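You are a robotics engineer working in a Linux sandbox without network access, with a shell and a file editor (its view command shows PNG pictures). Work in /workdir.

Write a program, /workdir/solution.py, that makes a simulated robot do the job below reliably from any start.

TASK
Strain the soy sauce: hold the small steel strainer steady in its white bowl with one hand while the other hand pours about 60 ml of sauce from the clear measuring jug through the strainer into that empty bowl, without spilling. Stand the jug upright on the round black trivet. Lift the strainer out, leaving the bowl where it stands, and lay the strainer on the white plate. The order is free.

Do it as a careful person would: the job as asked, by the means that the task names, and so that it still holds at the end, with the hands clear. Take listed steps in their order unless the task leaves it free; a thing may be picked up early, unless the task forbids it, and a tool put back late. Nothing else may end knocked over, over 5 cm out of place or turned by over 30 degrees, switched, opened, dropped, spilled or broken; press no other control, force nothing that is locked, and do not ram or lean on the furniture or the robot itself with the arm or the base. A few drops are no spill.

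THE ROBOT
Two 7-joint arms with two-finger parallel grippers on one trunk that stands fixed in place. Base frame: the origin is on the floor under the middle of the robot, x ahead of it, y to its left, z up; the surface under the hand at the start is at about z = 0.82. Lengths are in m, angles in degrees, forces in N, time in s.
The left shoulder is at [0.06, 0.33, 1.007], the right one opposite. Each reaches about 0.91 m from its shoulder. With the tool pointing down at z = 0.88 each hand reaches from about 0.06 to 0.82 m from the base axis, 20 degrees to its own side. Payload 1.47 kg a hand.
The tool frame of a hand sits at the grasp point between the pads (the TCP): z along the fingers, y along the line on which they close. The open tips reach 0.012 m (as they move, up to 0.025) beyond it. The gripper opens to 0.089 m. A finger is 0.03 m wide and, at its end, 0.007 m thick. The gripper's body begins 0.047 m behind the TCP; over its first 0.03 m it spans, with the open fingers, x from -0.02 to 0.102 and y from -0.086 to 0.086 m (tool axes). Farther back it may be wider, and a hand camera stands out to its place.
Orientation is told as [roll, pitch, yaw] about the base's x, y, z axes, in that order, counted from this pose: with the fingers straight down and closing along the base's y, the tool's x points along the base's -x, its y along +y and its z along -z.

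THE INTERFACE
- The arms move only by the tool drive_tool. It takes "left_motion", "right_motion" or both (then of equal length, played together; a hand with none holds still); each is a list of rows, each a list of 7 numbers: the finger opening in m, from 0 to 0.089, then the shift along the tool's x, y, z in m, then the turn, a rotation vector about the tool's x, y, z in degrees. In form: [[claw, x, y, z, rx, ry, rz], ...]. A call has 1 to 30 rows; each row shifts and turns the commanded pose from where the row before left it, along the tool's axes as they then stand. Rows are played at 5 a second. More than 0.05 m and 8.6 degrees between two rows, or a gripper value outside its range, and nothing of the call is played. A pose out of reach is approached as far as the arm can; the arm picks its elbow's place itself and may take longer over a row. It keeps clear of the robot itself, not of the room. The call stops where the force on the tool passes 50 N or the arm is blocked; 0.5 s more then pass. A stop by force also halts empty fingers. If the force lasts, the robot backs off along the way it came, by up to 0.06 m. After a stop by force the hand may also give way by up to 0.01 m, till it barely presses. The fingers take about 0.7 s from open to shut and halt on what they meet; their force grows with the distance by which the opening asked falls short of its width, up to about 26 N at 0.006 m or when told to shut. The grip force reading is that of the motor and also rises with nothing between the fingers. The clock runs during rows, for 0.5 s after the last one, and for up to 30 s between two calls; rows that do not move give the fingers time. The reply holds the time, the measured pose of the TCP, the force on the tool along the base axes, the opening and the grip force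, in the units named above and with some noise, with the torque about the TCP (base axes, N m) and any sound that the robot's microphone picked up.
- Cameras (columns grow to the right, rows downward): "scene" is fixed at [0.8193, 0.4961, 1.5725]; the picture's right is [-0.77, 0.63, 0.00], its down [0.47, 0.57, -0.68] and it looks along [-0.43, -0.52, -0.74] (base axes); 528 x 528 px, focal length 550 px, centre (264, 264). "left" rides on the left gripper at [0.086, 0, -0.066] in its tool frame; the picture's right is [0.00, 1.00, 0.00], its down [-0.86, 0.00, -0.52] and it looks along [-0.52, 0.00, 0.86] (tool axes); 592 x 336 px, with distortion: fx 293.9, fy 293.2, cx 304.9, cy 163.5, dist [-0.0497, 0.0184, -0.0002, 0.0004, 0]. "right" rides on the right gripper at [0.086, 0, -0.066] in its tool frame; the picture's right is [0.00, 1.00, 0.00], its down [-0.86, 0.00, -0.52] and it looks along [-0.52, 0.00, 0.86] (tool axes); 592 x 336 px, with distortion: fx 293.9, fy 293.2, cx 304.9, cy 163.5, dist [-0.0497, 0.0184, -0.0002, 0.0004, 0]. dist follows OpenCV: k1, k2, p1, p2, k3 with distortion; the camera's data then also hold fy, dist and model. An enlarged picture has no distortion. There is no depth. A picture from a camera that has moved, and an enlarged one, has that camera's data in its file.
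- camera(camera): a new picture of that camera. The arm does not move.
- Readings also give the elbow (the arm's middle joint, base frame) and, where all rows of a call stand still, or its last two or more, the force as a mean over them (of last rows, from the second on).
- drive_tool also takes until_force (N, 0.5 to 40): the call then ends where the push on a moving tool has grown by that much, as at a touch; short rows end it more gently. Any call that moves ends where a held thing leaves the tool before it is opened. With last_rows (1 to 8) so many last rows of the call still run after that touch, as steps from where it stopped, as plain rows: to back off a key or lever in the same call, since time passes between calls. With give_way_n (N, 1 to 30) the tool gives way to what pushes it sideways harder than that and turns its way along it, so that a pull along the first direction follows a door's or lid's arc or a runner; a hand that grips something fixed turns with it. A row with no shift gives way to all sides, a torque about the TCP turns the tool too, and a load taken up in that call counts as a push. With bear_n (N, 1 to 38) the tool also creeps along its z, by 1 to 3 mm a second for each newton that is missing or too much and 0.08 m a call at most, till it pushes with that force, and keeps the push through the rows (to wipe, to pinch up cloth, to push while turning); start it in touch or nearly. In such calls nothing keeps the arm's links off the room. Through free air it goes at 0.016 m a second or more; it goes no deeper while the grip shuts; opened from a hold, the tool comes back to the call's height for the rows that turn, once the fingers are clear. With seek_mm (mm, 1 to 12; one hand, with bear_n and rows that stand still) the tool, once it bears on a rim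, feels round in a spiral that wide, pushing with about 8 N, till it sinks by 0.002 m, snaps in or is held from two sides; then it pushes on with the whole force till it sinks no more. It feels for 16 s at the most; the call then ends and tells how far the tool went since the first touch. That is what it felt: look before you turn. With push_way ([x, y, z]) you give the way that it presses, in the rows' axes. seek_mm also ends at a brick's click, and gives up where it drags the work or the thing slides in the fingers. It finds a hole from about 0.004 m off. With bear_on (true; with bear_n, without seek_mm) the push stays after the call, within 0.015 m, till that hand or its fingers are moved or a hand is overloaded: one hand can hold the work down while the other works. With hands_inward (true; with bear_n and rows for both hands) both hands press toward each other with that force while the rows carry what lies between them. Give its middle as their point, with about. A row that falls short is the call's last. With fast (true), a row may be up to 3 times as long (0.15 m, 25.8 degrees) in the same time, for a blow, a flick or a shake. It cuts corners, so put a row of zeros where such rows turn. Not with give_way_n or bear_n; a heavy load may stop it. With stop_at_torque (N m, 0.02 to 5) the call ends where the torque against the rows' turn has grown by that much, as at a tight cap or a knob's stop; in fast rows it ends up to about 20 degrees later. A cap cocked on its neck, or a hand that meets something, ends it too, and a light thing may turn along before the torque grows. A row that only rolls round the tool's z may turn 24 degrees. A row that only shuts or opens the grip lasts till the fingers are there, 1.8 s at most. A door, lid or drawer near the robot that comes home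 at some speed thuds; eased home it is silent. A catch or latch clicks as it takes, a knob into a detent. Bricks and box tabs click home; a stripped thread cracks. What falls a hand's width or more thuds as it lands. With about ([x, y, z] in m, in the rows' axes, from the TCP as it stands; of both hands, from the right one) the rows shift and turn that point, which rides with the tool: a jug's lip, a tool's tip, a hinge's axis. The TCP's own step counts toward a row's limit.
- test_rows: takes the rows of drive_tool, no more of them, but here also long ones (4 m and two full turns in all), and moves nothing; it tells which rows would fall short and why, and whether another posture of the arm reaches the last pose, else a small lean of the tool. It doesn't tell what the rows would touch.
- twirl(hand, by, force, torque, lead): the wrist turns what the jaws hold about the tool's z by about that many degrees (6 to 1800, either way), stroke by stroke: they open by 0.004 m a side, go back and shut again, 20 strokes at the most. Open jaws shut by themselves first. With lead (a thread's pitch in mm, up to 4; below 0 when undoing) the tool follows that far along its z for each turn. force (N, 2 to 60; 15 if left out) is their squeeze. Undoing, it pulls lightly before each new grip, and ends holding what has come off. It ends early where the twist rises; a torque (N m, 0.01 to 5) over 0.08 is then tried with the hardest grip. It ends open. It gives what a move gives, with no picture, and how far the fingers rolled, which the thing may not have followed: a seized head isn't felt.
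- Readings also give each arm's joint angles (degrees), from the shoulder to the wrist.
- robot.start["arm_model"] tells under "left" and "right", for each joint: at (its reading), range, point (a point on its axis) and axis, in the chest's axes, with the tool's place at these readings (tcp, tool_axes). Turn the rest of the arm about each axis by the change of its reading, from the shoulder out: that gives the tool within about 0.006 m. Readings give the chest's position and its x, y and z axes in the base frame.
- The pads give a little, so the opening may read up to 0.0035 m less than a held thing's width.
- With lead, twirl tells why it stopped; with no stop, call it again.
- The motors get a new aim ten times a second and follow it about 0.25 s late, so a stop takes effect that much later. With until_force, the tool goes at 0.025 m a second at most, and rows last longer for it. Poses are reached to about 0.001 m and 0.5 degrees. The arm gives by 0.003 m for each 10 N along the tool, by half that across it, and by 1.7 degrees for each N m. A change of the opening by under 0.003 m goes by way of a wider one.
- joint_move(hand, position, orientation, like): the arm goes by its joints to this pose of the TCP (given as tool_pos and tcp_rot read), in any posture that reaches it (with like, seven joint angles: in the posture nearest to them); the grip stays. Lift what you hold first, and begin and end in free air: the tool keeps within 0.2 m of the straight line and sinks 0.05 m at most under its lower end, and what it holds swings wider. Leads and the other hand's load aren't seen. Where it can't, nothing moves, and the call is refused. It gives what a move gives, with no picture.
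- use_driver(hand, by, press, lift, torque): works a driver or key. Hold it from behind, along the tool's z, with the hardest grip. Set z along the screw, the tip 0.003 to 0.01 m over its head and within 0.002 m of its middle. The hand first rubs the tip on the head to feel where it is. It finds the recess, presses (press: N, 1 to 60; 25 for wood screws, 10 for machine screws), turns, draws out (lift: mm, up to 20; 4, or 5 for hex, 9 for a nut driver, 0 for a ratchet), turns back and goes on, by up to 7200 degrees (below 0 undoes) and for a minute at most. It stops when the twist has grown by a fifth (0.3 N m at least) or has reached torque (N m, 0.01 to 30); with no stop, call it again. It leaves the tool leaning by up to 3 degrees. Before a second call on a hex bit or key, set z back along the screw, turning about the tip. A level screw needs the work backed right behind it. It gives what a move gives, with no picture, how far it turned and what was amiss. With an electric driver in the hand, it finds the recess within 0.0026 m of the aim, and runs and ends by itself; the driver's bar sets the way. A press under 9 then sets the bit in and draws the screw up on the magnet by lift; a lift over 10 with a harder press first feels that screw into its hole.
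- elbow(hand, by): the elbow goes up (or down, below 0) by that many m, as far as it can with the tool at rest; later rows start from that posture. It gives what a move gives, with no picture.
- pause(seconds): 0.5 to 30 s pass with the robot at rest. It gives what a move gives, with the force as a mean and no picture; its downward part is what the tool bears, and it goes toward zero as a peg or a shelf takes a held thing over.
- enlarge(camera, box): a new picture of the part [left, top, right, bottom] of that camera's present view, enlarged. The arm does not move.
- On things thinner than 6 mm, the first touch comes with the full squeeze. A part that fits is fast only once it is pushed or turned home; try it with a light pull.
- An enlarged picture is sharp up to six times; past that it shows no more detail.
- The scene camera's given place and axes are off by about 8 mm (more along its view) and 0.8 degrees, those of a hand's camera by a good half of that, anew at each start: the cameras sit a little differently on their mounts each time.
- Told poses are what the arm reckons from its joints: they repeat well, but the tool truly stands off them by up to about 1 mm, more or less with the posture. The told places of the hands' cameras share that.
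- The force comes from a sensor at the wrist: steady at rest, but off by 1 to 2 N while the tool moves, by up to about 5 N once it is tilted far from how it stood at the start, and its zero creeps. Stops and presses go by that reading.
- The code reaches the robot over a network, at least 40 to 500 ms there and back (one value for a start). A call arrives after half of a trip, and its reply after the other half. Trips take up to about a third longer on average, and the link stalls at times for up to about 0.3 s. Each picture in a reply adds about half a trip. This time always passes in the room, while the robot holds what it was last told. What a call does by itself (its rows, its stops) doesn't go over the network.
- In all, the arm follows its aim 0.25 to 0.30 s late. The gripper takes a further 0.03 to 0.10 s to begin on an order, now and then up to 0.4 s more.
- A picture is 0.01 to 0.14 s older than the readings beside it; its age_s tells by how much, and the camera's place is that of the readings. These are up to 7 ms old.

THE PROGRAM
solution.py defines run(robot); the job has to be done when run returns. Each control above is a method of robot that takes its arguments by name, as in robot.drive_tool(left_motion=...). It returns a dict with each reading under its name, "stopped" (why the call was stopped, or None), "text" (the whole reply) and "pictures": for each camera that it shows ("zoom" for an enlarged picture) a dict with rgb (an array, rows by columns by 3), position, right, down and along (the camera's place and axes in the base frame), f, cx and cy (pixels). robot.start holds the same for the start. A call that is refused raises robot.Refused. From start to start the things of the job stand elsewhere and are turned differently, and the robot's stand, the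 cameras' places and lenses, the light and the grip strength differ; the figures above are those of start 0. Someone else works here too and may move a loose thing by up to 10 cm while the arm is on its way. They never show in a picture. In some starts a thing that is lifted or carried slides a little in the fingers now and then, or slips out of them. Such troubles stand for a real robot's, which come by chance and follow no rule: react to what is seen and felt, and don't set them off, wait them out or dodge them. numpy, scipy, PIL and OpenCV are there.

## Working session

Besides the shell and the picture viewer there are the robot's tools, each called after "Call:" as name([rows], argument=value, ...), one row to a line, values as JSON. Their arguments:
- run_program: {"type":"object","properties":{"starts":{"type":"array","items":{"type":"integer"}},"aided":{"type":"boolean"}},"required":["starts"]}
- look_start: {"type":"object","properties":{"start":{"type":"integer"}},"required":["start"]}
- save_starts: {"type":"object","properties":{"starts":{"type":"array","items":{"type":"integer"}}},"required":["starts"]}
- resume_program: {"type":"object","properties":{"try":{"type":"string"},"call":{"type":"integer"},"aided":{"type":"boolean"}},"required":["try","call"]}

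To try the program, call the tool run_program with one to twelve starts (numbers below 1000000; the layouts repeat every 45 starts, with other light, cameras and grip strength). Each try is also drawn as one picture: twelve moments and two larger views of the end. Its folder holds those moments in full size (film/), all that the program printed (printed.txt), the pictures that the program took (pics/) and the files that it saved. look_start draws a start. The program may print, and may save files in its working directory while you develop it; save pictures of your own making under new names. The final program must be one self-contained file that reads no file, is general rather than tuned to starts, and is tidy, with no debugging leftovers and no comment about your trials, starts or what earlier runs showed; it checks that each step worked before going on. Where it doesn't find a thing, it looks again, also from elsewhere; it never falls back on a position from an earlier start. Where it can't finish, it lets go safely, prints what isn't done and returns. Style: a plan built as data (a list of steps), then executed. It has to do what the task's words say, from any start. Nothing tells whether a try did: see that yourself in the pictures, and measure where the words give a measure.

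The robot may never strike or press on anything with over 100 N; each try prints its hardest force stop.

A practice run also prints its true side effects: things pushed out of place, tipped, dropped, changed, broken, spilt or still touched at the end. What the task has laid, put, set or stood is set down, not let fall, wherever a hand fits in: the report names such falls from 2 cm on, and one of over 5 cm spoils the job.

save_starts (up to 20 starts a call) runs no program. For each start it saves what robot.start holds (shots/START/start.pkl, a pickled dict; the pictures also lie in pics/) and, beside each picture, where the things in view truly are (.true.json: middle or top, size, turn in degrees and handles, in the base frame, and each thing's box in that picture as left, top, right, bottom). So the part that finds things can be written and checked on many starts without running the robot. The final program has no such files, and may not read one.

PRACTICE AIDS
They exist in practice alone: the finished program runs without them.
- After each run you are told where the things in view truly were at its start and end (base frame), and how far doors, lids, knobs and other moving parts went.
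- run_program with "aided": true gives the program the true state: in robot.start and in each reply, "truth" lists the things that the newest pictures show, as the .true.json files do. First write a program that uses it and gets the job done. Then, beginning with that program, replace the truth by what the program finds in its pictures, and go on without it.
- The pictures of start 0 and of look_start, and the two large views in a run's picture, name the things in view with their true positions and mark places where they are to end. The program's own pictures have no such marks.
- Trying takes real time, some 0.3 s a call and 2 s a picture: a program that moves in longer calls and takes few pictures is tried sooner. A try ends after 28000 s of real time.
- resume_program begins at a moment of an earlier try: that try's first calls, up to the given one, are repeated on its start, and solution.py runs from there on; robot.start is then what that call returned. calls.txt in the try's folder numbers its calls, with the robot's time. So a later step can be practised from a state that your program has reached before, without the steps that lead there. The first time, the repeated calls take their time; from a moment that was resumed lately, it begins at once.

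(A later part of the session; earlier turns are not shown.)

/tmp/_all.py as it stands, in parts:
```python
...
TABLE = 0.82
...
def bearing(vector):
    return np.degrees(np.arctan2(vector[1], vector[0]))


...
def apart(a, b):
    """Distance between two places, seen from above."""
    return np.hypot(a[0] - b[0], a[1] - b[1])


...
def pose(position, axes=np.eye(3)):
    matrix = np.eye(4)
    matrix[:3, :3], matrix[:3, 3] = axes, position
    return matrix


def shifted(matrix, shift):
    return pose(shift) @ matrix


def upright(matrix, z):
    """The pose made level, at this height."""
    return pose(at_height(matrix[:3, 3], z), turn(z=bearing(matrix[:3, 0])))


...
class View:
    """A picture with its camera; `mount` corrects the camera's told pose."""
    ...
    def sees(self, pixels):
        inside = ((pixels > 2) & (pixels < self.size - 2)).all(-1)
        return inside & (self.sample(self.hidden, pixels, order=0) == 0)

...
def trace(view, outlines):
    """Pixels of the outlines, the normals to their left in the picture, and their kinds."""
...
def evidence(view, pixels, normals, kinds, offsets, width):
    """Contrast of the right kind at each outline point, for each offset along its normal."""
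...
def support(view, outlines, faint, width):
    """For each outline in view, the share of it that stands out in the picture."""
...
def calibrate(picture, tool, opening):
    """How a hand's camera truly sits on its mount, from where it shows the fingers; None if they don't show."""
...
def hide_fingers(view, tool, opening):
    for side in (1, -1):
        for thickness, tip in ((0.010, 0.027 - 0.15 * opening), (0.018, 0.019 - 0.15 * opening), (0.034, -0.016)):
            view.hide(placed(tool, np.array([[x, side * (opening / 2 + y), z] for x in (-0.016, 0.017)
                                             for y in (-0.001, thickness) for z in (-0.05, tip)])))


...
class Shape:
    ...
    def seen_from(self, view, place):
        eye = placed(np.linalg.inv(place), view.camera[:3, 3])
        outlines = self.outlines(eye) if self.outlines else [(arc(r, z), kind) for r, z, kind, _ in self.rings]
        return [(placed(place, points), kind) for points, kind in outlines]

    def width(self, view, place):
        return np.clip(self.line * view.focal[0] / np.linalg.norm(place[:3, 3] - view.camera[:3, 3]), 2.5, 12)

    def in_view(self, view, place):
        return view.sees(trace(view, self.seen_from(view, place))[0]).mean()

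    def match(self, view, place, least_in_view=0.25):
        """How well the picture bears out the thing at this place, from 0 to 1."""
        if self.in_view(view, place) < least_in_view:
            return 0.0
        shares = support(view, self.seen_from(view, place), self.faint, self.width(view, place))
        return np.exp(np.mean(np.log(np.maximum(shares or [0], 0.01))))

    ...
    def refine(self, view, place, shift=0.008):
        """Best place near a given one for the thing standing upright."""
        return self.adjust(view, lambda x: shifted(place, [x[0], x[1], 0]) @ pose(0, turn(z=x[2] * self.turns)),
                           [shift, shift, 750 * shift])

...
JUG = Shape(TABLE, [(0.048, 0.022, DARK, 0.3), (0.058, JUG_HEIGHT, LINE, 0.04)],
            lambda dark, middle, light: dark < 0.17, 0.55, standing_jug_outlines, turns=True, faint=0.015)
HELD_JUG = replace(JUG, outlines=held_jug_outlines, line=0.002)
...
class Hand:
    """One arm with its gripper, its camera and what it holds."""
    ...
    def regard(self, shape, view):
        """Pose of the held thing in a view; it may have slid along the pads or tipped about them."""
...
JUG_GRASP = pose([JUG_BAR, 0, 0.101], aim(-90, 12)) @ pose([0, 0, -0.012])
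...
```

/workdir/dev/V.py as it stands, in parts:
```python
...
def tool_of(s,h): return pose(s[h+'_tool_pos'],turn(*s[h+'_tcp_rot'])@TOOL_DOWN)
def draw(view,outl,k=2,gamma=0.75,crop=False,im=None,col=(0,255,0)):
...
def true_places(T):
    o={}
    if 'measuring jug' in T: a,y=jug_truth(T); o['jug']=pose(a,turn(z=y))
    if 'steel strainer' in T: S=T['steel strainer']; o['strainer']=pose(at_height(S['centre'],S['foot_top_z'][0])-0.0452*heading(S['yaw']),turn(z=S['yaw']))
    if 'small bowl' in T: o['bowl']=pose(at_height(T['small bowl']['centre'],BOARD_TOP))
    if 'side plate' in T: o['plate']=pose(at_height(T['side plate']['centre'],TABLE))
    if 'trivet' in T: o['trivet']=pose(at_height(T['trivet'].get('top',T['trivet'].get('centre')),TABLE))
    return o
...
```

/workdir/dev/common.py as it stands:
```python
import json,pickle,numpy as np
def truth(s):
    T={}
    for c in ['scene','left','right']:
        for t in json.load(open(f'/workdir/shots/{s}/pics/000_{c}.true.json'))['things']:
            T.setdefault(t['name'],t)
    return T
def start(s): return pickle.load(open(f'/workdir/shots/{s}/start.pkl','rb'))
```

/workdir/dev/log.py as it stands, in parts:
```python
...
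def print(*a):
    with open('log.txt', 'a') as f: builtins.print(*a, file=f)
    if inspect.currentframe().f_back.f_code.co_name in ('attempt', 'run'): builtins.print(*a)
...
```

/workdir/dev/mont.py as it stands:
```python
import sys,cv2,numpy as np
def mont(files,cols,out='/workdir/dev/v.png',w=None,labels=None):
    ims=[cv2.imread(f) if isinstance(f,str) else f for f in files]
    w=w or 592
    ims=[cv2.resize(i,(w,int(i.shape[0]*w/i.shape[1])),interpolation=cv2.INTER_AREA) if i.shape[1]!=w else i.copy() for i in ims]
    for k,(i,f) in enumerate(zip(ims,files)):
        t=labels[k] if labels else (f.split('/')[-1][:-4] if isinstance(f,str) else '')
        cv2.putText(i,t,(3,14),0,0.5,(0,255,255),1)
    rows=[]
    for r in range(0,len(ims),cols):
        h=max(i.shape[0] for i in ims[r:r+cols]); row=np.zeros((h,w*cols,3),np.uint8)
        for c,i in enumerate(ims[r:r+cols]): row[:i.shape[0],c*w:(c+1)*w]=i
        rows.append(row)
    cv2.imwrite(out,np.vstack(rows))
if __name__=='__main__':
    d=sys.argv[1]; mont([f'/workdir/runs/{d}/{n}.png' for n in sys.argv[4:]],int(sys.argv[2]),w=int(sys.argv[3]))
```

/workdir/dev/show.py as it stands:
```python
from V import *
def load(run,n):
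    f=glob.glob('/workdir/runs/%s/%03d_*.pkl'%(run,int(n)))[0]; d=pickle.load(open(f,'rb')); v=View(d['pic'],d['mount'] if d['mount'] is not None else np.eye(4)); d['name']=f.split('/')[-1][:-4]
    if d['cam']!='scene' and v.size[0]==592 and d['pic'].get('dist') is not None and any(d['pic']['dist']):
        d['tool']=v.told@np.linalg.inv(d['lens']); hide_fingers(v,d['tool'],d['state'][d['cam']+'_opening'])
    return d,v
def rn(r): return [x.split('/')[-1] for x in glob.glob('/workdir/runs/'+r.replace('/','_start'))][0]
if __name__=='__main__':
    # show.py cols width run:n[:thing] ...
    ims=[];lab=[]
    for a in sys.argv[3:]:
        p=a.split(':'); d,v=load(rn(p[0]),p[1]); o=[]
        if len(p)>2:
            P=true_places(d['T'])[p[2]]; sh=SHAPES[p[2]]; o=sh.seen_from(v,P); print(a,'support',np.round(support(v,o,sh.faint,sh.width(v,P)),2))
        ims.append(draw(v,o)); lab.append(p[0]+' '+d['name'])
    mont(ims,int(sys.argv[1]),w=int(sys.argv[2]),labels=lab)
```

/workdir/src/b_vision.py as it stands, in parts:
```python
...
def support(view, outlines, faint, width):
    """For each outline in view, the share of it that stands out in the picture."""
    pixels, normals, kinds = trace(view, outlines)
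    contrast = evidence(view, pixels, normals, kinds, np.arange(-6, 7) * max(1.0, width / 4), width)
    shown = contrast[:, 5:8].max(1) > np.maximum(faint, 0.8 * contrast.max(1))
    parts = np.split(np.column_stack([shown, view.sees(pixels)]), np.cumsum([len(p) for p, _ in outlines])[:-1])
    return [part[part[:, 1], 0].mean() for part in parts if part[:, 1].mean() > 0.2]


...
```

Call:
run_program(starts=[112,113,114,115,116,117,118,119,120,121,122,123])

```text
start 112: the program ran to its end; ended at 222 s after 138 calls; force stops 0; side effects: none; picture: runs/025_start112/film.png
truly, at the start (base frame, m): steel strainer middle [0.737, 0.021, 0.851], turned -173.0 degrees; measuring jug middle [0.428, 0.186, 0.892], turned 31.0 degrees; small bowl middle [0.786, 0.021, 0.845], turned 92.0 degrees; trivet top [0.76, 0.226, 0.838], turned -90.0 degrees; side plate middle [0.475, -0.055, 0.83], turned -84.0 degrees; right table drawer middle [0.521, -0.265, 0.721], slid to 0.0 (shut 0.0, open 0.32); aluminium pot middle [0.49, 0.566, 0.876], turned -90.0 degrees
truly, at the end (base frame, m): steel strainer middle [0.461, -0.049, 0.849], turned 157.0 degrees; measuring jug middle [0.759, 0.237, 0.91], turned 115.0 degrees; small bowl middle [0.786, 0.021, 0.845], turned 91.0 degrees; trivet top [0.76, 0.226, 0.838], turned -90.0 degrees; side plate middle [0.475, -0.055, 0.83], turned -83.0 degrees; aluminium pot middle [0.49, 0.566, 0.876], turned -90.0 degrees
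truly, parts that move: right table drawer slides from 0 (shut) to 320 (open) mm: 0 at the start, 0 to 0 on the way, 0 at the end; left table drawer slides from 0 (shut) to 320 (open) mm: 0 at the start, 0 to 0 on the way, 0 at the end; kitchen scale tare button slides from 0 (shut) to 2 (open) mm: -0 at the start, -0 to -0 on the way, -0 at the end; dial turns from 0 (shut) to 355 (open) degrees: 0 at the start, 0 to 0 on the way, 0 at the end
About 61 ml are in the bowl.

start 113: the program ran to its end; ended at 244 s after 138 calls; force stops 0; side effects: none; picture: runs/025_start113/film.png
truly, at the start (base frame, m): steel strainer middle [0.68, 0.005, 0.851], turned -173.0 degrees; measuring jug middle [0.451, 0.067, 0.892], turned -27.0 degrees; small bowl middle [0.729, 0.005, 0.845], turned 91.0 degrees; trivet top [0.703, 0.21, 0.838], turned -90.0 degrees; side plate middle [0.445, -0.402, 0.83], turned 108.0 degrees; teaspoon middle [0.653, -0.345, 0.827], turned 10.0 degrees; right table drawer middle [0.521, -0.315, 0.721], slid to 0.0 (shut 0.0, open 0.32)
truly, at the end (base frame, m): steel strainer middle [0.444, -0.383, 0.849], turned 97.0 degrees; measuring jug middle [0.695, 0.22, 0.91], turned 113.0 degrees; small bowl middle [0.729, 0.005, 0.845], turned 91.0 degrees; trivet top [0.703, 0.21, 0.838], turned -90.0 degrees; side plate middle [0.445, -0.402, 0.83], turned 108.0 degrees; teaspoon middle [0.653, -0.345, 0.827], turned 10.0 degrees; aluminium pot middle [0.433, 0.55, 0.876], turned -90.0 degrees; chopping board middle [0.721, -0.065, 0.822], turned 91.0 degrees
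truly, parts that move: right table drawer slides from 0 (shut) to 320 (open) mm: 0 at the start, 0 to 0 on the way, 0 at the end; left table drawer slides from 0 (shut) to 320 (open) mm: 0 at the start, 0 to 0 on the way, 0 at the end; kitchen scale tare button slides from 0 (shut) to 2 (open) mm: -0 at the start, -0 to -0 on the way, -0 at the end; dial turns from 0 (shut) to 355 (open) degrees: 0 at the start, 0 to 0 on the way, 0 at the end
lay the strainer on the plate: stopped in row 11 (right hand): the held thing left the tool; the commanded pose is now the measured one
About 60 ml are in the bowl.

start 114: the program ran to its end; ended at 180 s after 119 calls; force stops 0; side effects: none; picture: runs/025_start114/film.png
truly, at the start (base frame, m): steel strainer middle [0.656, 0.005, 0.851], turned -173.0 degrees; measuring jug middle [0.423, 0.207, 0.892], turned 75.0 degrees; small bowl middle [0.705, 0.005, 0.845], turned 91.0 degrees; trivet top [0.717, 0.199, 0.838], turned -90.0 degrees; side plate middle [0.426, -0.296, 0.83], turned 84.0 degrees
truly, at the end (base frame, m): steel strainer middle [0.421, -0.281, 0.849], turned 110.0 degrees; measuring jug middle [0.709, 0.213, 0.91], turned 111.0 degrees; small bowl middle [0.705, 0.005, 0.845], turned 92.0 degrees; trivet top [0.717, 0.199, 0.838], turned -90.0 degrees; side plate middle [0.426, -0.296, 0.83], turned 84.0 degrees; aluminium pot middle [0.41, 0.55, 0.876], turned -90.0 degrees; teaspoon middle [0.63, -0.345, 0.827], turned 10.0 degrees; chopping board middle [0.697, -0.065, 0.822], turned 91.0 degrees
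truly, parts that move: left table drawer slides from 0 (shut) to 320 (open) mm: 0 at the start, 0 to 0 on the way, 0 at the end; kitchen scale tare button slides from 0 (shut) to 2 (open) mm: -0 at the start, -0 to -0 on the way, -0 at the end; dial turns from 0 (shut) to 355 (open) degrees: 0 at the start, 0 to 0 on the way, 0 at the end
About 63 ml are in the bowl.

start 115: the program ran to its end; ended at 184 s after 123 calls; force stops 0; side effects: none; picture: runs/025_start115/film.png
truly, at the start (base frame, m): steel strainer middle [0.571, 0.005, 0.851], turned -173.0 degrees; measuring jug middle [0.318, 0.151, 0.892], turned 115.0 degrees; small bowl middle [0.62, 0.005, 0.845], turned 91.0 degrees; trivet top [0.629, 0.195, 0.838], turned 172.0 degrees; side plate middle [0.337, -0.272, 0.83], turned -166.0 degrees; chopping board middle [0.612, -0.065, 0.822], turned 91.0 degrees; teaspoon middle [0.544, -0.345, 0.827], turned 10.0 degrees
truly, at the end (base frame, m): steel strainer middle [0.335, -0.254, 0.849], turned 100.0 degrees; measuring jug middle [0.626, 0.207, 0.91], turned 109.0 degrees; small bowl middle [0.62, 0.005, 0.845], turned 91.0 degrees; trivet top [0.629, 0.195, 0.838], turned 172.0 degrees; side plate middle [0.337, -0.272, 0.83], turned -166.0 degrees; aluminium pot middle [0.324, 0.55, 0.876], turned -90.0 degrees; teaspoon middle [0.544, -0.345, 0.827], turned 10.0 degrees; chopping board middle [0.612, -0.065, 0.822], turned 91.0 degrees; wooden spoon middle [0.594, 0.345, 0.828], turned -4.0 degrees; sauce ladle middle [0.604, 0.42, 0.85], turned 7.0 degrees
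truly, parts that move: kitchen scale tare button slides from 0 (shut) to 2 (open) mm: -0 at the start, -0 to -0 on the way, -0 at the end; dial turns from 0 (shut) to 355 (open) degrees: 0 at the start, 0 to 0 on the way, 0 at the end
About 61 ml are in the bowl.

start 116: the program ran to its end; ended at 200 s after 132 calls; force stops 0; side effects: none; picture: runs/025_start116/film.png
truly, at the start (base frame, m): steel strainer middle [0.637, -0.075, 0.851], turned -173.0 degrees; measuring jug middle [0.397, 0.001, 0.892], turned -67.0 degrees; small bowl middle [0.686, -0.075, 0.845], turned 91.0 degrees; trivet top [0.66, 0.13, 0.838], turned -90.0 degrees; side plate middle [0.331, -0.423, 0.83], turned 33.0 degrees; trivet middle [0.66, 0.13, 0.829], turned -90.0 degrees; aluminium pot middle [0.39, 0.47, 0.876], turned -90.0 degrees
truly, at the end (base frame, m): steel strainer middle [0.337, -0.408, 0.849], turned 71.0 degrees; measuring jug middle [0.65, 0.142, 0.91], turned 101.0 degrees; small bowl middle [0.686, -0.075, 0.845], turned 91.0 degrees; trivet top [0.66, 0.13, 0.838], turned -90.0 degrees; side plate middle [0.331, -0.423, 0.83], turned 33.0 degrees; aluminium pot middle [0.39, 0.47, 0.876], turned -90.0 degrees; teaspoon middle [0.61, -0.425, 0.827], turned 10.0 degrees; chopping board middle [0.678, -0.145, 0.822], turned 91.0 degrees
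truly, parts that move: kitchen scale tare button slides from 0 (shut) to 2 (open) mm: -0 at the start, -0 to -0 on the way, -0 at the end; dial turns from 0 (shut) to 355 (open) degrees: 0 at the start, 0 to 0 on the way, 0 at the end
About 61 ml are in the bowl.

start 117: the program ran to its end; ended at 275 s after 183 calls; force stops 0; side effects: none; picture: runs/025_start117/film.png
truly, at the start (base frame, m): steel strainer middle [0.737, 0.09, 0.851], turned -173.0 degrees; measuring jug middle [0.376, 0.189, 0.892], turned 101.0 degrees; small bowl middle [0.786, 0.09, 0.845], turned 91.0 degrees; trivet top [0.76, 0.295, 0.838], turned -90.0 degrees; side plate middle [0.391, -0.186, 0.83], turned 180.0 degrees
truly, at the end (base frame, m): steel strainer middle [0.381, -0.171, 0.849], turned 127.0 degrees; measuring jug middle [0.759, 0.308, 0.91], turned 120.0 degrees; small bowl middle [0.786, 0.09, 0.845], turned 91.0 degrees; trivet top [0.76, 0.295, 0.838], turned -90.0 degrees; side plate middle [0.391, -0.186, 0.83], turned 180.0 degrees; aluminium pot middle [0.49, 0.635, 0.876], turned -90.0 degrees
truly, parts that move: left table drawer slides from 0 (shut) to 320 (open) mm: 0 at the start, 0 to 0 on the way, 0 at the end; kitchen scale tare button slides from 0 (shut) to 2 (open) mm: -0 at the start, -0 to -0 on the way, -0 at the end; dial turns from 0 (shut) to 355 (open) degrees: 0 at the start, 0 to 0 on the way, 0 at the end
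pour about 60 ml through the strainer: the jug does not show where it was
pour about 60 ml through the strainer: the jug does not show where it was
pour about 60 ml through the strainer: the jug does not show where it was
About 62 ml are in the bowl.

start 118: the program ran to its end; ended at 200 s after 129 calls; force stops 0; side effects: none; picture: runs/025_start118/film.png
truly, at the start (base frame, m): steel strainer middle [0.637, -0.021, 0.851], turned -173.0 degrees; measuring jug middle [0.358, -0.081, 0.892], turned -35.0 degrees; small bowl middle [0.686, -0.021, 0.845], turned 91.0 degrees; trivet top [0.66, 0.184, 0.838], turned -90.0 degrees; side plate middle [0.365, -0.365, 0.83], turned 172.0 degrees; trivet middle [0.66, 0.184, 0.829], turned -90.0 degrees
truly, at the end (base frame, m): steel strainer middle [0.367, -0.352, 0.849], turned 86.0 degrees; measuring jug middle [0.654, 0.198, 0.91], turned 110.0 degrees; small bowl middle [0.686, -0.021, 0.845], turned 92.0 degrees; trivet top [0.66, 0.184, 0.838], turned -90.0 degrees; side plate middle [0.365, -0.365, 0.83], turned 172.0 degrees; aluminium pot middle [0.39, 0.524, 0.876], turned -90.0 degrees; teaspoon middle [0.61, -0.371, 0.827], turned 10.0 degrees; chopping board middle [0.678, -0.091, 0.822], turned 91.0 degrees
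truly, parts that move: kitchen scale tare button slides from 0 (shut) to 2 (open) mm: -0 at the start, -0 to -0 on the way, -0 at the end; dial turns from 0 (shut) to 355 (open) degrees: 0 at the start, 0 to 0 on the way, 0 at the end
About 62 ml are in the bowl.

start 119: the program ran to its end; ended at 210 s after 122 calls; force stops 0; side effects: none; picture: runs/025_start119/film.png
truly, at the start (base frame, m): steel strainer middle [0.687, 0.029, 0.851], turned -173.0 degrees; measuring jug middle [0.501, 0.225, 0.892], turned -30.0 degrees; small bowl middle [0.736, 0.029, 0.845], turned 91.0 degrees; trivet top [0.756, 0.22, 0.838], turned 177.0 degrees; side plate middle [0.426, -0.26, 0.83], turned 155.0 degrees
truly, at the end (base frame, m): steel strainer middle [0.42, -0.245, 0.849], turned 115.0 degrees; measuring jug middle [0.755, 0.232, 0.91], turned 116.0 degrees; small bowl middle [0.736, 0.029, 0.845], turned 92.0 degrees; trivet top [0.756, 0.22, 0.838], turned 177.0 degrees; side plate middle [0.426, -0.26, 0.83], turned 155.0 degrees; aluminium pot middle [0.44, 0.574, 0.876], turned -90.0 degrees; teaspoon middle [0.66, -0.321, 0.827], turned 10.0 degrees; chopping board middle [0.728, -0.041, 0.822], turned 91.0 degrees
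truly, parts that move: kitchen scale tare button slides from 0 (shut) to 2 (open) mm: -0 at the start, -0 to -0 on the way, -0 at the end; dial turns from 0 (shut) to 355 (open) degrees: 0 at the start, 0 to 0 on the way, 0 at the end
About 61 ml are in the bowl.

start 120: the program ran to its end; ended at 163 s after 116 calls; force stops 0; side effects: none; picture: runs/025_start120/film.png
truly, at the start (base frame, m): steel strainer middle [0.637, -0.094, 0.851], turned -173.0 degrees; measuring jug middle [0.376, 0.167, 0.892], turned 16.0 degrees; small bowl middle [0.686, -0.094, 0.845], turned 91.0 degrees; trivet top [0.66, 0.111, 0.838], turned -90.0 degrees; side plate middle [0.342, -0.31, 0.83], turned 126.0 degrees; trivet middle [0.66, 0.111, 0.829], turned -90.0 degrees; aluminium pot middle [0.39, 0.451, 0.876], turned -90.0 degrees
truly, at the end (base frame, m): steel strainer middle [0.342, -0.295, 0.849], turned 97.0 degrees; measuring jug middle [0.651, 0.118, 0.91], turned 101.0 degrees; small bowl middle [0.686, -0.094, 0.845], turned 91.0 degrees; trivet top [0.66, 0.111, 0.838], turned -90.0 degrees; side plate middle [0.342, -0.31, 0.83], turned 126.0 degrees; aluminium pot middle [0.39, 0.451, 0.876], turned -90.0 degrees; chopping board middle [0.678, -0.164, 0.822], turned 91.0 degrees; teaspoon middle [0.61, -0.444, 0.827], turned 10.0 degrees
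truly, parts that move: kitchen scale tare button slides from 0 (shut) to 2 (open) mm: -0 at the start, -0 to -0 on the way, -0 at the end; dial turns from 0 (shut) to 355 (open) degrees: 0 at the start, 0 to 0 on the way, 0 at the end
About 63 ml are in the bowl.

start 121: the program ran to its end; ended at 204 s after 123 calls; force stops 0; side effects: none; picture: runs/025_start121/film.png
truly, at the start (base frame, m): steel strainer middle [0.737, -0.028, 0.851], turned -173.0 degrees; measuring jug middle [0.515, 0.06, 0.892], turned -24.0 degrees; small bowl middle [0.786, -0.028, 0.845], turned 91.0 degrees; trivet top [0.76, 0.177, 0.838], turned -90.0 degrees; side plate middle [0.412, -0.181, 0.83], turned 163.0 degrees; aluminium pot middle [0.49, 0.517, 0.876], turned -90.0 degrees
truly, at the end (base frame, m): steel strainer middle [0.401, -0.168, 0.849], turned 130.0 degrees; measuring jug middle [0.751, 0.185, 0.91], turned 108.0 degrees; small bowl middle [0.786, -0.028, 0.845], turned 91.0 degrees; trivet top [0.76, 0.177, 0.838], turned -90.0 degrees; side plate middle [0.412, -0.181, 0.83], turned 163.0 degrees; aluminium pot middle [0.49, 0.517, 0.876], turned -90.0 degrees
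truly, parts that move: kitchen scale tare button slides from 0 (shut) to 2 (open) mm: -0 at the start, -0 to -0 on the way, -0 at the end; dial turns from 0 (shut) to 355 (open) degrees: 0 at the start, 0 to 0 on the way, 0 at the end
About 58 ml are in the bowl.

start 122: the program ran to its end; ended at 182 s after 115 calls; force stops 0; side effects: none; picture: runs/025_start122/film.png
truly, at the start (base frame, m): steel strainer middle [0.613, -0.045, 0.851], turned -173.0 degrees; measuring jug middle [0.349, 0.252, 0.892], turned 28.0 degrees; small bowl middle [0.662, -0.045, 0.845], turned 92.0 degrees; trivet top [0.636, 0.16, 0.838], turned -90.0 degrees; side plate middle [0.367, -0.155, 0.83], turned -172.0 degrees; teaspoon middle [0.586, -0.395, 0.827], turned 10.0 degrees; chopping board middle [0.654, -0.115, 0.822], turned 92.0 degrees; sauce bottle middle [0.86, -0.45, 0.911], turned -102.0 degrees; aluminium pot middle [0.366, 0.5, 0.876], turned -90.0 degrees; funnel middle [0.83, -0.58, 0.882], turned -50.0 degrees; lid middle [0.941, -0.35, 0.887], turned -96.0 degrees
truly, at the end (base frame, m): steel strainer middle [0.357, -0.144, 0.849], turned 132.0 degrees; measuring jug middle [0.627, 0.17, 0.91], turned 106.0 degrees; small bowl middle [0.662, -0.045, 0.845], turned 92.0 degrees; trivet top [0.636, 0.16, 0.838], turned -90.0 degrees; side plate middle [0.367, -0.155, 0.83], turned -172.0 degrees; aluminium pot middle [0.366, 0.5, 0.876], turned -90.0 degrees; chopping board middle [0.654, -0.115, 0.822], turned 91.0 degrees
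truly, parts that move: left table drawer slides from 0 (shut) to 320 (open) mm: 0 at the start, 0 to 0 on the way, 0 at the end; kitchen scale tare button slides from 0 (shut) to 2 (open) mm: -0 at the start, -0 to -0 on the way, -0 at the end; dial turns from 0 (shut) to 355 (open) degrees: 0 at the start, 0 to 0 on the way, 0 at the end
About 63 ml are in the bowl.

start 123: the program ran to its end; ended at 194 s after 112 calls; force stops 0; side effects: none; picture: runs/025_start123/film.png
truly, at the start (base frame, m): steel strainer middle [0.637, 0.001, 0.851], turned -173.0 degrees; measuring jug middle [0.369, 0.068, 0.892], turned 15.0 degrees; small bowl middle [0.686, 0.001, 0.845], turned 91.0 degrees; trivet top [0.66, 0.207, 0.838], turned -90.0 degrees; side plate middle [0.335, -0.252, 0.83], turned -26.0 degrees; trivet middle [0.66, 0.207, 0.829], turned -90.0 degrees; aluminium pot middle [0.39, 0.547, 0.876], turned -90.0 degrees
truly, at the end (base frame, m): steel strainer middle [0.332, -0.237, 0.849], turned 107.0 degrees; measuring jug middle [0.657, 0.217, 0.91], turned 111.0 degrees; small bowl middle [0.686, 0.001, 0.845], turned 91.0 degrees; trivet top [0.66, 0.207, 0.838], turned -90.0 degrees; side plate middle [0.335, -0.252, 0.83], turned -26.0 degrees; aluminium pot middle [0.39, 0.547, 0.876], turned -90.0 degrees; chopping board middle [0.678, -0.069, 0.822], turned 91.0 degrees; teaspoon middle [0.61, -0.348, 0.827], turned 10.0 degrees
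truly, parts that move: dial turns from 0 (shut) to 355 (open) degrees: 0 at the start, 0 to 0 on the way, 0 at the end; kitchen scale tare button slides from 0 (shut) to 2 (open) mm: -0 at the start, -0 to -0 on the way, -0 at the end
About 62 ml are in the bowl.
```

```bash
cd /workdir; cat > dev/ends.py <<'E'
import cv2,numpy as np,glob,sys
ims=[]
for d in sorted(glob.glob('/workdir/runs/%s_start*'%sys.argv[1])):
    a=cv2.imread(sorted(glob.glob(d+'/film/*.png'))[-1]); a=cv2.resize(a,(400,400),interpolation=cv2.INTER_AREA); cv2.putText(a,d.split('start')[-1],(5,25),0,0.8,(0,0,255),2); ims.append(a)
while len(ims)%4: ims.append(np.zeros_like(ims[0]))
cv2.imwrite('/workdir/dev/ends.png',np.vstack([np.hstack(ims[i:i+4]) for i in range(0,len(ims),4)]))
E
python dev/ends.py 025; head -100 runs/025_start117/calls.txt | awk '{printf "%s:%s ",$1,substr($4,1,3)}'; echo; ls runs/025_start117/pics/*_left.png | xargs -n1 basename | tr '\n' ' '; python - <<'E'
import cv2,numpy as np,glob,json
ims=[]
for f in sorted(glob.glob('runs/025_start117/pics/*_left.png'))[2:18]:
    a=cv2.resize(cv2.imread(f),(400,227)); p=json.load(open(f[:-3]+'json')); cv2.putText(a,f[-12:-9]+' z%.2f'%p['position'][2],(5,20),0,0.6,(0,0,255),2); ims.append(a)
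cv2.imwrite('dev/v.png',np.vstack([np.hstack(ims[i:i+4]) for i in range(0,16,4)]))
E
```

```text
1:joi 2:joi 3:cam 4:joi 5:cam 6:joi 7:cam 8:cam 9:joi 10:cam 11:joi 12:dri 13:cam 14:dri 15:dri 16:dri 17:dri 18:dri 19:dri 20:dri 21:dri 22:cam 23:joi 24:dri 25:cam 26:dri 27:cam 28:pau 29:dri 30:dri 31:joi 32:cam 33:joi 34:cam 35:joi 36:dri 37:cam 38:dri 39:dri 40:dri 41:dri 42:dri 43:dri 44:dri 45:dri 46:cam 47:joi 48:dri 49:cam 50:dri 51:cam 52:pau 53:dri 54:dri 55:joi 56:cam 57:joi 58:cam 59:joi 60:dri 61:cam 62:dri 63:dri 64:dri 65:dri 66:dri 67:dri 68:dri 69:dri 70:cam 71:joi 72:dri 73:cam 74:dri 75:cam 76:pau 77:dri 78:dri 79:joi 80:cam 81:joi 82:cam 83:joi 84:dri 85:cam 86:dri 87:cam 88:dri 89:dri 90:dri 91:cam 92:dri 93:dri 94:dri 95:joi 96:cam 97:dri 98:cam 99:dri 100:dri 
000_left.png 006_left.png 009_left.png 010_left.png 012_left.png 016_left.png 027_left.png 031_left.png 033_left.png 040_left.png 042_left.png 046_left.png 057_left.png 061_left.png 063_left.png 070_left.png 072_left.png 076_left.png 087_left.png 091_left.png 093_left.png 100_left.png 102_left.png 106_left.png 108_left.png 113_left.png 127_left.png 131_left.png 182_left.png 186_left.png 201_left.png 
```

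View /workdir/dev/ends.png

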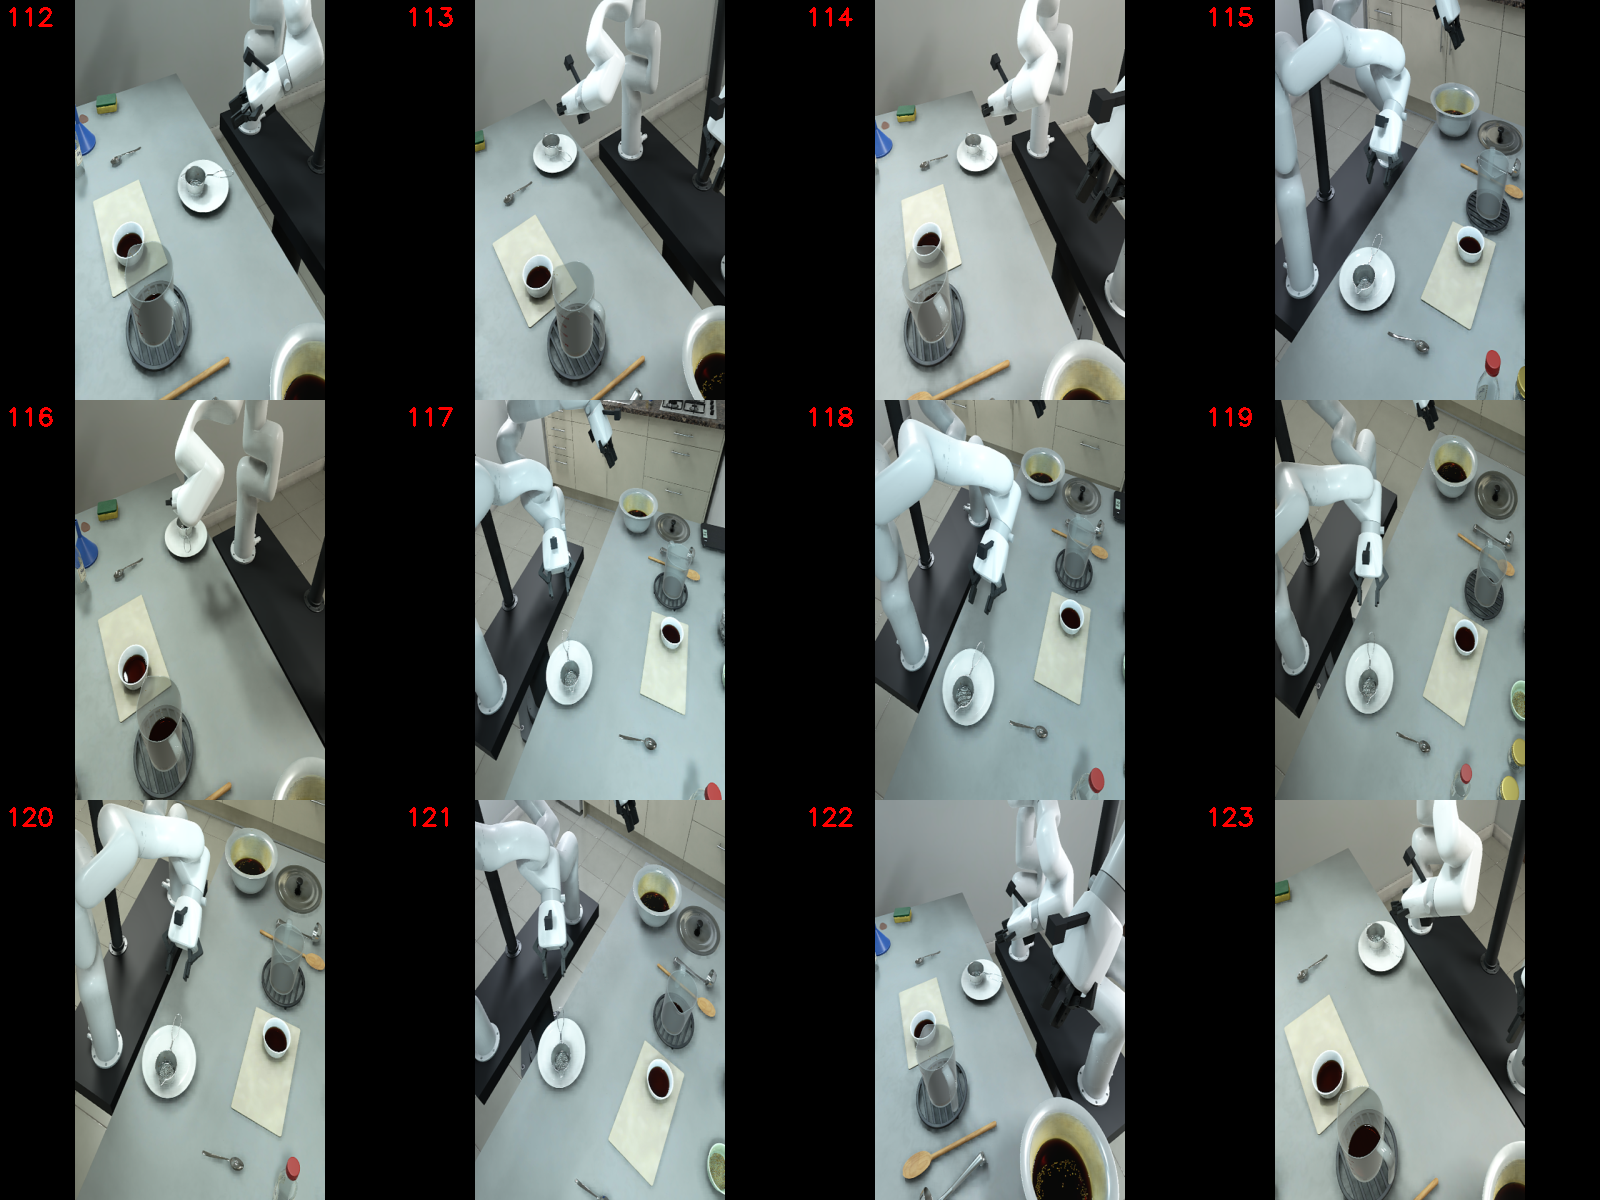

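View /workdir/dev/v.png

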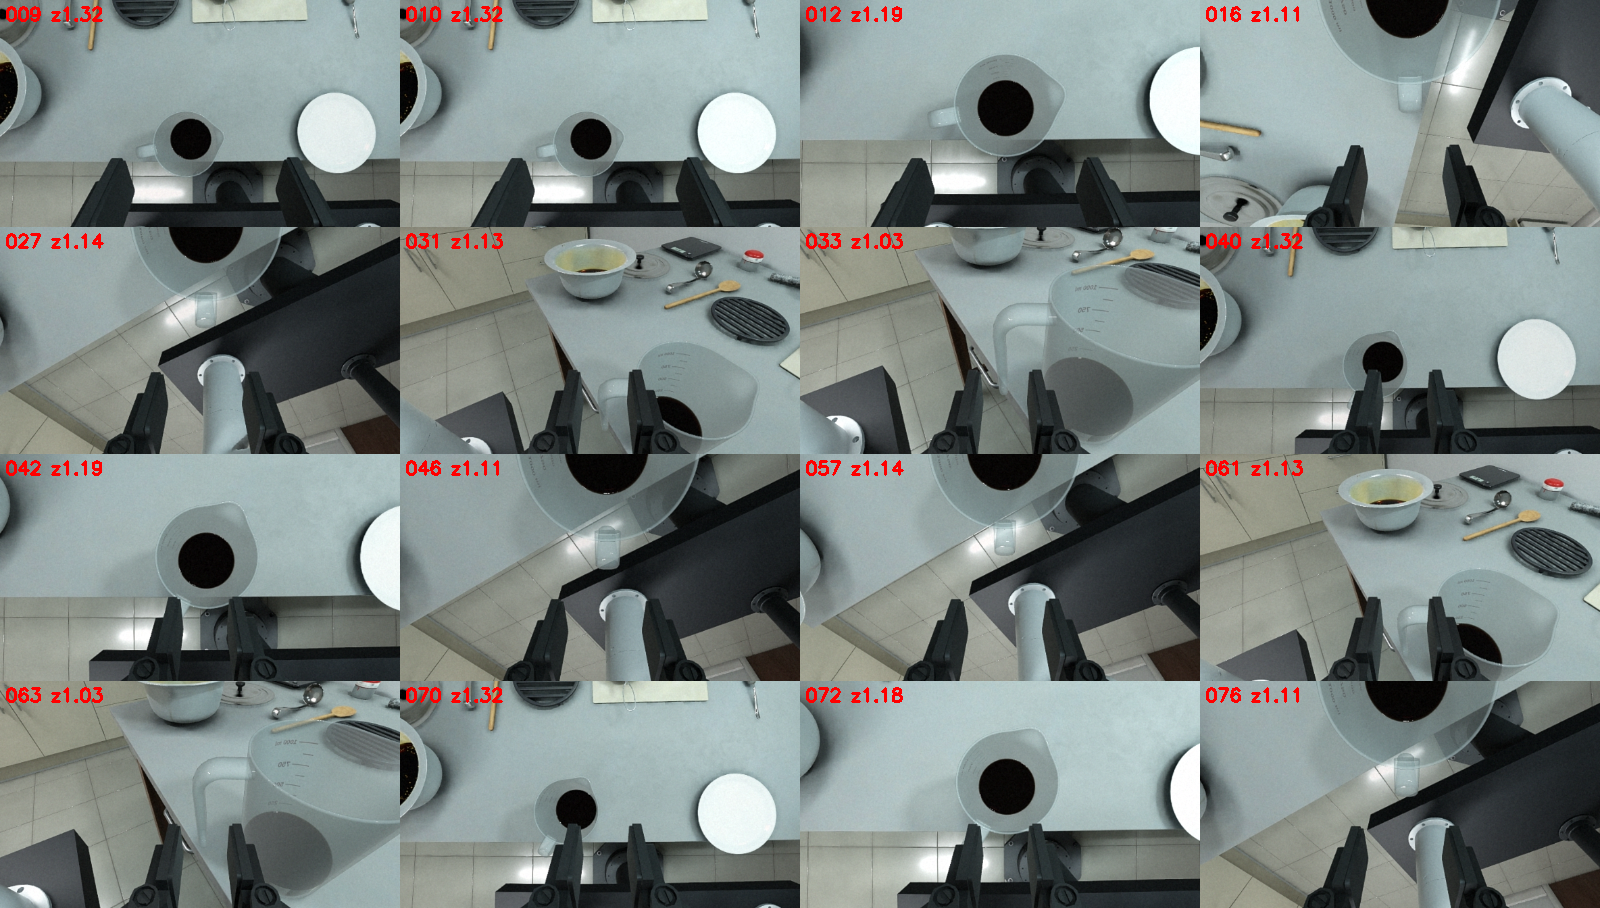

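```bash
cd /workdir/dev; cat > raw.py <<'E'
from V import *
def pic(d,n):
    p=json.load(open(f'{d}/{n}.json')); p['rgb']=cv2.imread(f'{d}/{n}.png')[:,:,::-1]; return p
class Raw:
    def __init__(s,run,h):
        s.d=f'/workdir/runs/{run}/pics'; s.h=h; p0=pic(s.d,'000_'+h)
        s.lens=np.linalg.inv(tool_of(start(0),h))@View(start(0)['pictures'][h]).told
        s.m=calibrate(p0,View(p0).told@np.linalg.inv(s.lens),0.0889)
    def view(s,n,op):
        v=View(pic(s.d,'%03d_%s'%(n,s.h)),s.m); hide_fingers(v,v.told@np.linalg.inv(s.lens),op); return v
E
cat > t16.py <<'E'
from raw import *
R=Raw('025_start117','left'); print(R.m[:3,3]); ims=[]
for a,b,c in ((27,31,33),(57,61,63),(87,91,93)):
    v=R.view(a,0.05); tool=v.told@np.linalg.inv(R.lens)
    v2=R.view(c,0.03); t2=v2.told@np.linalg.inv(R.lens); g=upright(t2@np.linalg.inv(JUG_GRASP@pose([0,0,-0.06])),TABLE)
    for n,w in ((a,v),(b,R.view(b,0.03)),(c,v2)):
        p=JUG.refine(w,g,0.005); print(n,p[:3,3],'%.1f'%bearing(p[:3,0]),'%.2f'%JUG.match(w,p),np.round(support(w,JUG.seen_from(w,p),JUG.faint,JUG.width(w,p)),2))
        if a==27 and n>27: ims.append(draw(w,JUG.seen_from(w,p)))
cv2.imwrite('v.png',np.vstack(ims))
E
python t16.py
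```

```text
[ 0.0011 -0.0062 -0.0059]
27 [0.3892 0.1927 0.82  ] 149.9 0.62 [0.65 0.58 0.64]
31 [0.3927 0.1978 0.82  ] 149.6 0.68 [0.82 0.73 0.36 1.  ]
33 [0.3875 0.1978 0.82  ] 146.6 0.18 [0.39 0.   0.79 0.33]
57 [0.4045 0.2093 0.82  ] 149.0 0.69 [0.69 0.67 0.71]
61 [0.4054 0.2142 0.82  ] 148.5 0.80 [0.92 1.   0.44 1.  ]
63 [0.403  0.2158 0.82  ] 146.5 0.19 [0.33 0.   0.81 0.53]
87 [0.4208 0.2391 0.82  ] 148.7 0.75 [0.72 0.58 1.  ]
91 [0.4214 0.2441 0.82  ] 147.8 0.73 [0.95 1.   0.3  1.  ]
93 [0.4186 0.2455 0.82  ] 145.9 0.21 [0.37 0.   0.9  0.53]
```

View /workdir/dev/v.png

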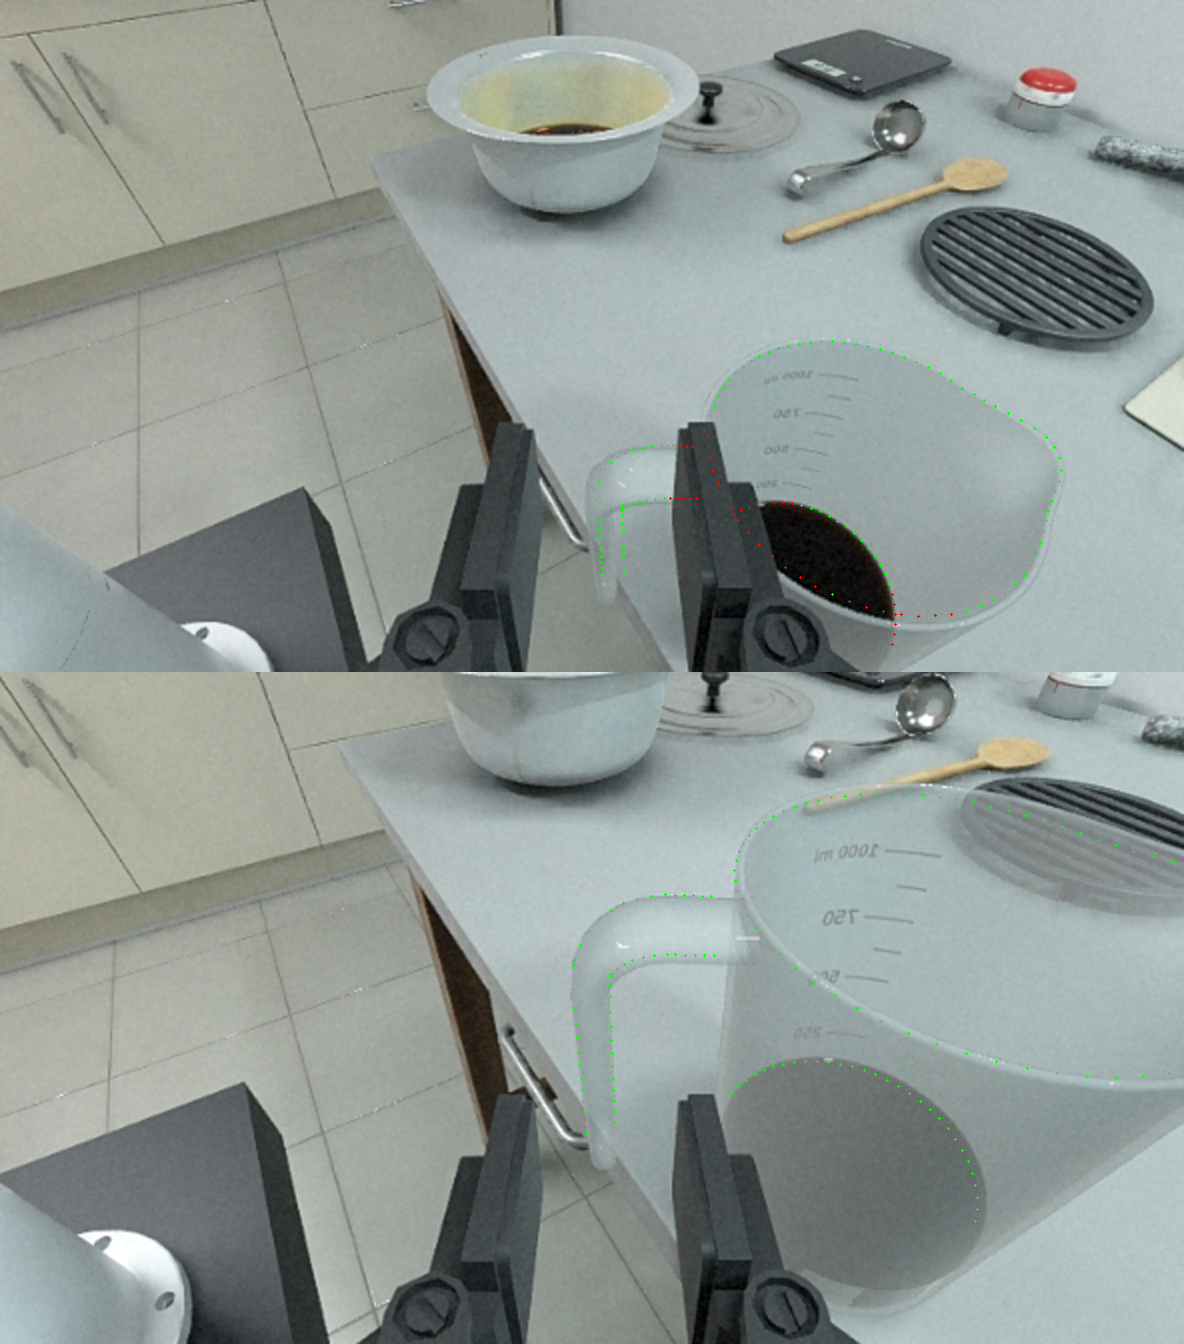

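```bash
cd /workdir/dev; cat > t17.py <<'E'
from show import *
import os,V
from multiprocessing import Pool
def sup(view, outlines, faint, width):
    pixels, normals, kinds = trace(view, outlines)
    contrast = evidence(view, pixels, normals, kinds, np.arange(-6, 7) * max(1.0, width / 4), width)
    shown = contrast[:, 5:8].max(1) > np.maximum(faint, 0.8 * contrast.max(1))
    parts = np.split(np.column_stack([shown, view.sees(pixels)]), np.cumsum([len(p) for p, _ in outlines])[:-1])
    return [(p[p[:,1],0].mean() if p[:,1].any() else 0,p[:,1].mean()) for p in parts]
def m(s,t): 
    x=[a for a,b in s if b>t]; return np.exp(np.mean(np.log(np.maximum(x or [0],0.01))))
def one(f):
    r=f.split('/')[-2]; n=int(os.path.basename(f)[:3]); d,v=load(r,n); kind=d['name'].split('.')[-1].split('_',2)[-1] if '.' not in d['name'] else d['name'].split('.')[-1]
    P=true_places(d['T'])['jug']; out=[]
    if kind=='regard_jug':
        v.hidden[:]=0; h=Hand.__new__(Hand); h.lens=d['lens']; h.load=d['load']; h.thing='jug'
        try: p=h.regard(HELD_JUG,v)
        except Setback: return r,n,kind,[0,0],[0,0],[]
        s=sup(v,HELD_JUG.seen_from(v,p),JUG.faint,HELD_JUG.width(v,p)); return r,n,kind,[m(s,0.2),m(s,0.45)],[0,0],s
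    P=upright(P,TABLE); p=JUG.refine(v,P,0.005); s=sup(v,JUG.seen_from(v,p),JUG.faint,JUG.width(v,p)); bad=[]
    for dx,dy in ((0.03,0),(-0.03,0),(0,0.03),(0,-0.03)):
        q=JUG.refine(v,shifted(P,[dx,dy,0]),0.005)
        if apart(q[:3,3],p[:3,3])>0.012 and JUG.in_view(v,q)>0.25: t=sup(v,JUG.seen_from(v,q),JUG.faint,JUG.width(v,q)); bad.append([m(t,0.2),m(t,0.45)])
    return r,n,kind+('_low' if v.camera[2,3]<1.06 else ''),[m(s,0.2),m(s,0.45)],np.max(bad or [[0,0]],0),s
F=[f for f in sorted(glob.glob('/workdir/runs/01[468]_*/*_l_*.pkl')+glob.glob('/workdir/runs/02[24]_*/*_l_*.pkl')) if f.endswith(('take_jug.pkl','slide_jug.pkl','regard_jug.pkl'))]
with Pool(4) as p: R=p.map(one,F)
for k in sorted({r[2] for r in R}):
    X=[r for r in R if r[2]==k]; print(k,len(X),'spout seen',np.percentile([r[5][1][1] for r in X if r[5]],[0,25,50,75,100]).round(2))
    for i,t in enumerate((0.2,0.45)): print('   ',t,'true low',np.sort([r[3][i] for r in X])[:8].round(2),'false high',np.sort([r[4][i] for r in X])[-5:].round(2))
E
timeout 570 python t17.py
```

```text
regard_jug 136 spout seen [0. 0. 0. 0. 0.]
    0.2 true low [0.38 0.38 0.38 0.46 0.48 0.49 0.49 0.49] false high [0 0 0 0 0]
    0.45 true low [0.38 0.38 0.38 0.46 0.48 0.49 0.49 0.49] false high [0 0 0 0 0]
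slide_jug 67 spout seen [0.  0.  0.  0.5 1. ]
    0.2 true low [0.65 0.65 0.65 0.66 0.66 0.68 0.71 0.72] false high [0.39 0.4  0.4  0.41 0.45]
    0.45 true low [0.52 0.52 0.53 0.54 0.54 0.57 0.6  0.61] false high [0.4  0.4  0.41 0.45 0.46]
take_jug 37 spout seen [1. 1. 1. 1. 1.]
    0.2 true low [0.44 0.52 0.53 0.54 0.54 0.57 0.58 0.62] false high [0.4  0.4  0.41 0.43 0.45]
    0.45 true low [0.42 0.44 0.44 0.47 0.53 0.54 0.56 0.58] false high [0.42 0.42 0.42 0.43 0.45]
take_jug_low 29 spout seen [0.   0.07 0.13 0.2  0.27]
    0.2 true low [0.54 0.54 0.55 0.56 0.56 0.58 0.59 0.59] false high [0.36 0.37 0.37 0.4  0.41]
    0.45 true low [0.54 0.55 0.56 0.56 0.58 0.59 0.59 0.6 ] false high [0.36 0.36 0.37 0.4  0.41]
```

```bash
cd /workdir; sed -i 's/if part\[:, 1\].mean() > 0.2\]/if part[:, 1].mean() > 0.3]/' src/b_vision.py; grep -n "mean() > 0.3" src/b_vision.py; cd dev; sed -i 's/0\.45/0.3/g' t17.py; timeout 500 python t17.py; python t16.py
```

```text
97:    return [part[part[:, 1], 0].mean() for part in parts if part[:, 1].mean() > 0.3]
regard_jug 136 spout seen [0. 0. 0. 0. 0.]
    0.2 true low [0.38 0.38 0.38 0.46 0.48 0.49 0.49 0.49] false high [0 0 0 0 0]
    0.3 true low [0.38 0.38 0.38 0.46 0.48 0.49 0.49 0.49] false high [0 0 0 0 0]
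slide_jug 67 spout seen [0.  0.  0.  0.5 1. ]
    0.2 true low [0.65 0.65 0.65 0.66 0.66 0.68 0.71 0.72] false high [0.39 0.4  0.4  0.41 0.45]
    0.3 true low [0.65 0.65 0.65 0.66 0.66 0.68 0.71 0.72] false high [0.37 0.4  0.4  0.45 0.46]
take_jug 37 spout seen [1. 1. 1. 1. 1.]
    0.2 true low [0.44 0.52 0.53 0.54 0.54 0.57 0.58 0.62] false high [0.4  0.4  0.41 0.43 0.45]
    0.3 true low [0.42 0.44 0.53 0.54 0.54 0.57 0.58 0.61] false high [0.4  0.41 0.42 0.43 0.45]
take_jug_low 29 spout seen [0.   0.07 0.13 0.2  0.27]
    0.2 true low [0.54 0.54 0.55 0.56 0.56 0.58 0.59 0.59] false high [0.36 0.37 0.37 0.4  0.41]
    0.3 true low [0.54 0.55 0.56 0.56 0.58 0.59 0.59 0.6 ] false high [0.36 0.37 0.37 0.4  0.41]
[ 0.0011 -0.0062 -0.0059]
27 [0.3892 0.1927 0.82  ] 149.9 0.62 [0.65 0.58 0.64]
31 [0.3927 0.1978 0.82  ] 149.6 0.68 [0.82 0.73 0.36 1.  ]
33 [0.3875 0.1978 0.82  ] 146.6 0.47 [0.39 0.79 0.33]
57 [0.4045 0.2093 0.82  ] 149.0 0.69 [0.69 0.67 0.71]
61 [0.4054 0.2142 0.82  ] 148.5 0.80 [0.92 1.   0.44 1.  ]
63 [0.403  0.2158 0.82  ] 146.5 0.52 [0.33 0.81 0.53]
87 [0.4208 0.2391 0.82  ] 148.7 0.75 [0.72 0.58 1.  ]
91 [0.4214 0.2441 0.82  ] 147.8 0.73 [0.95 1.   0.3  1.  ]
93 [0.4186 0.2455 0.82  ] 145.9 0.56 [0.37 0.9  0.53]
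```

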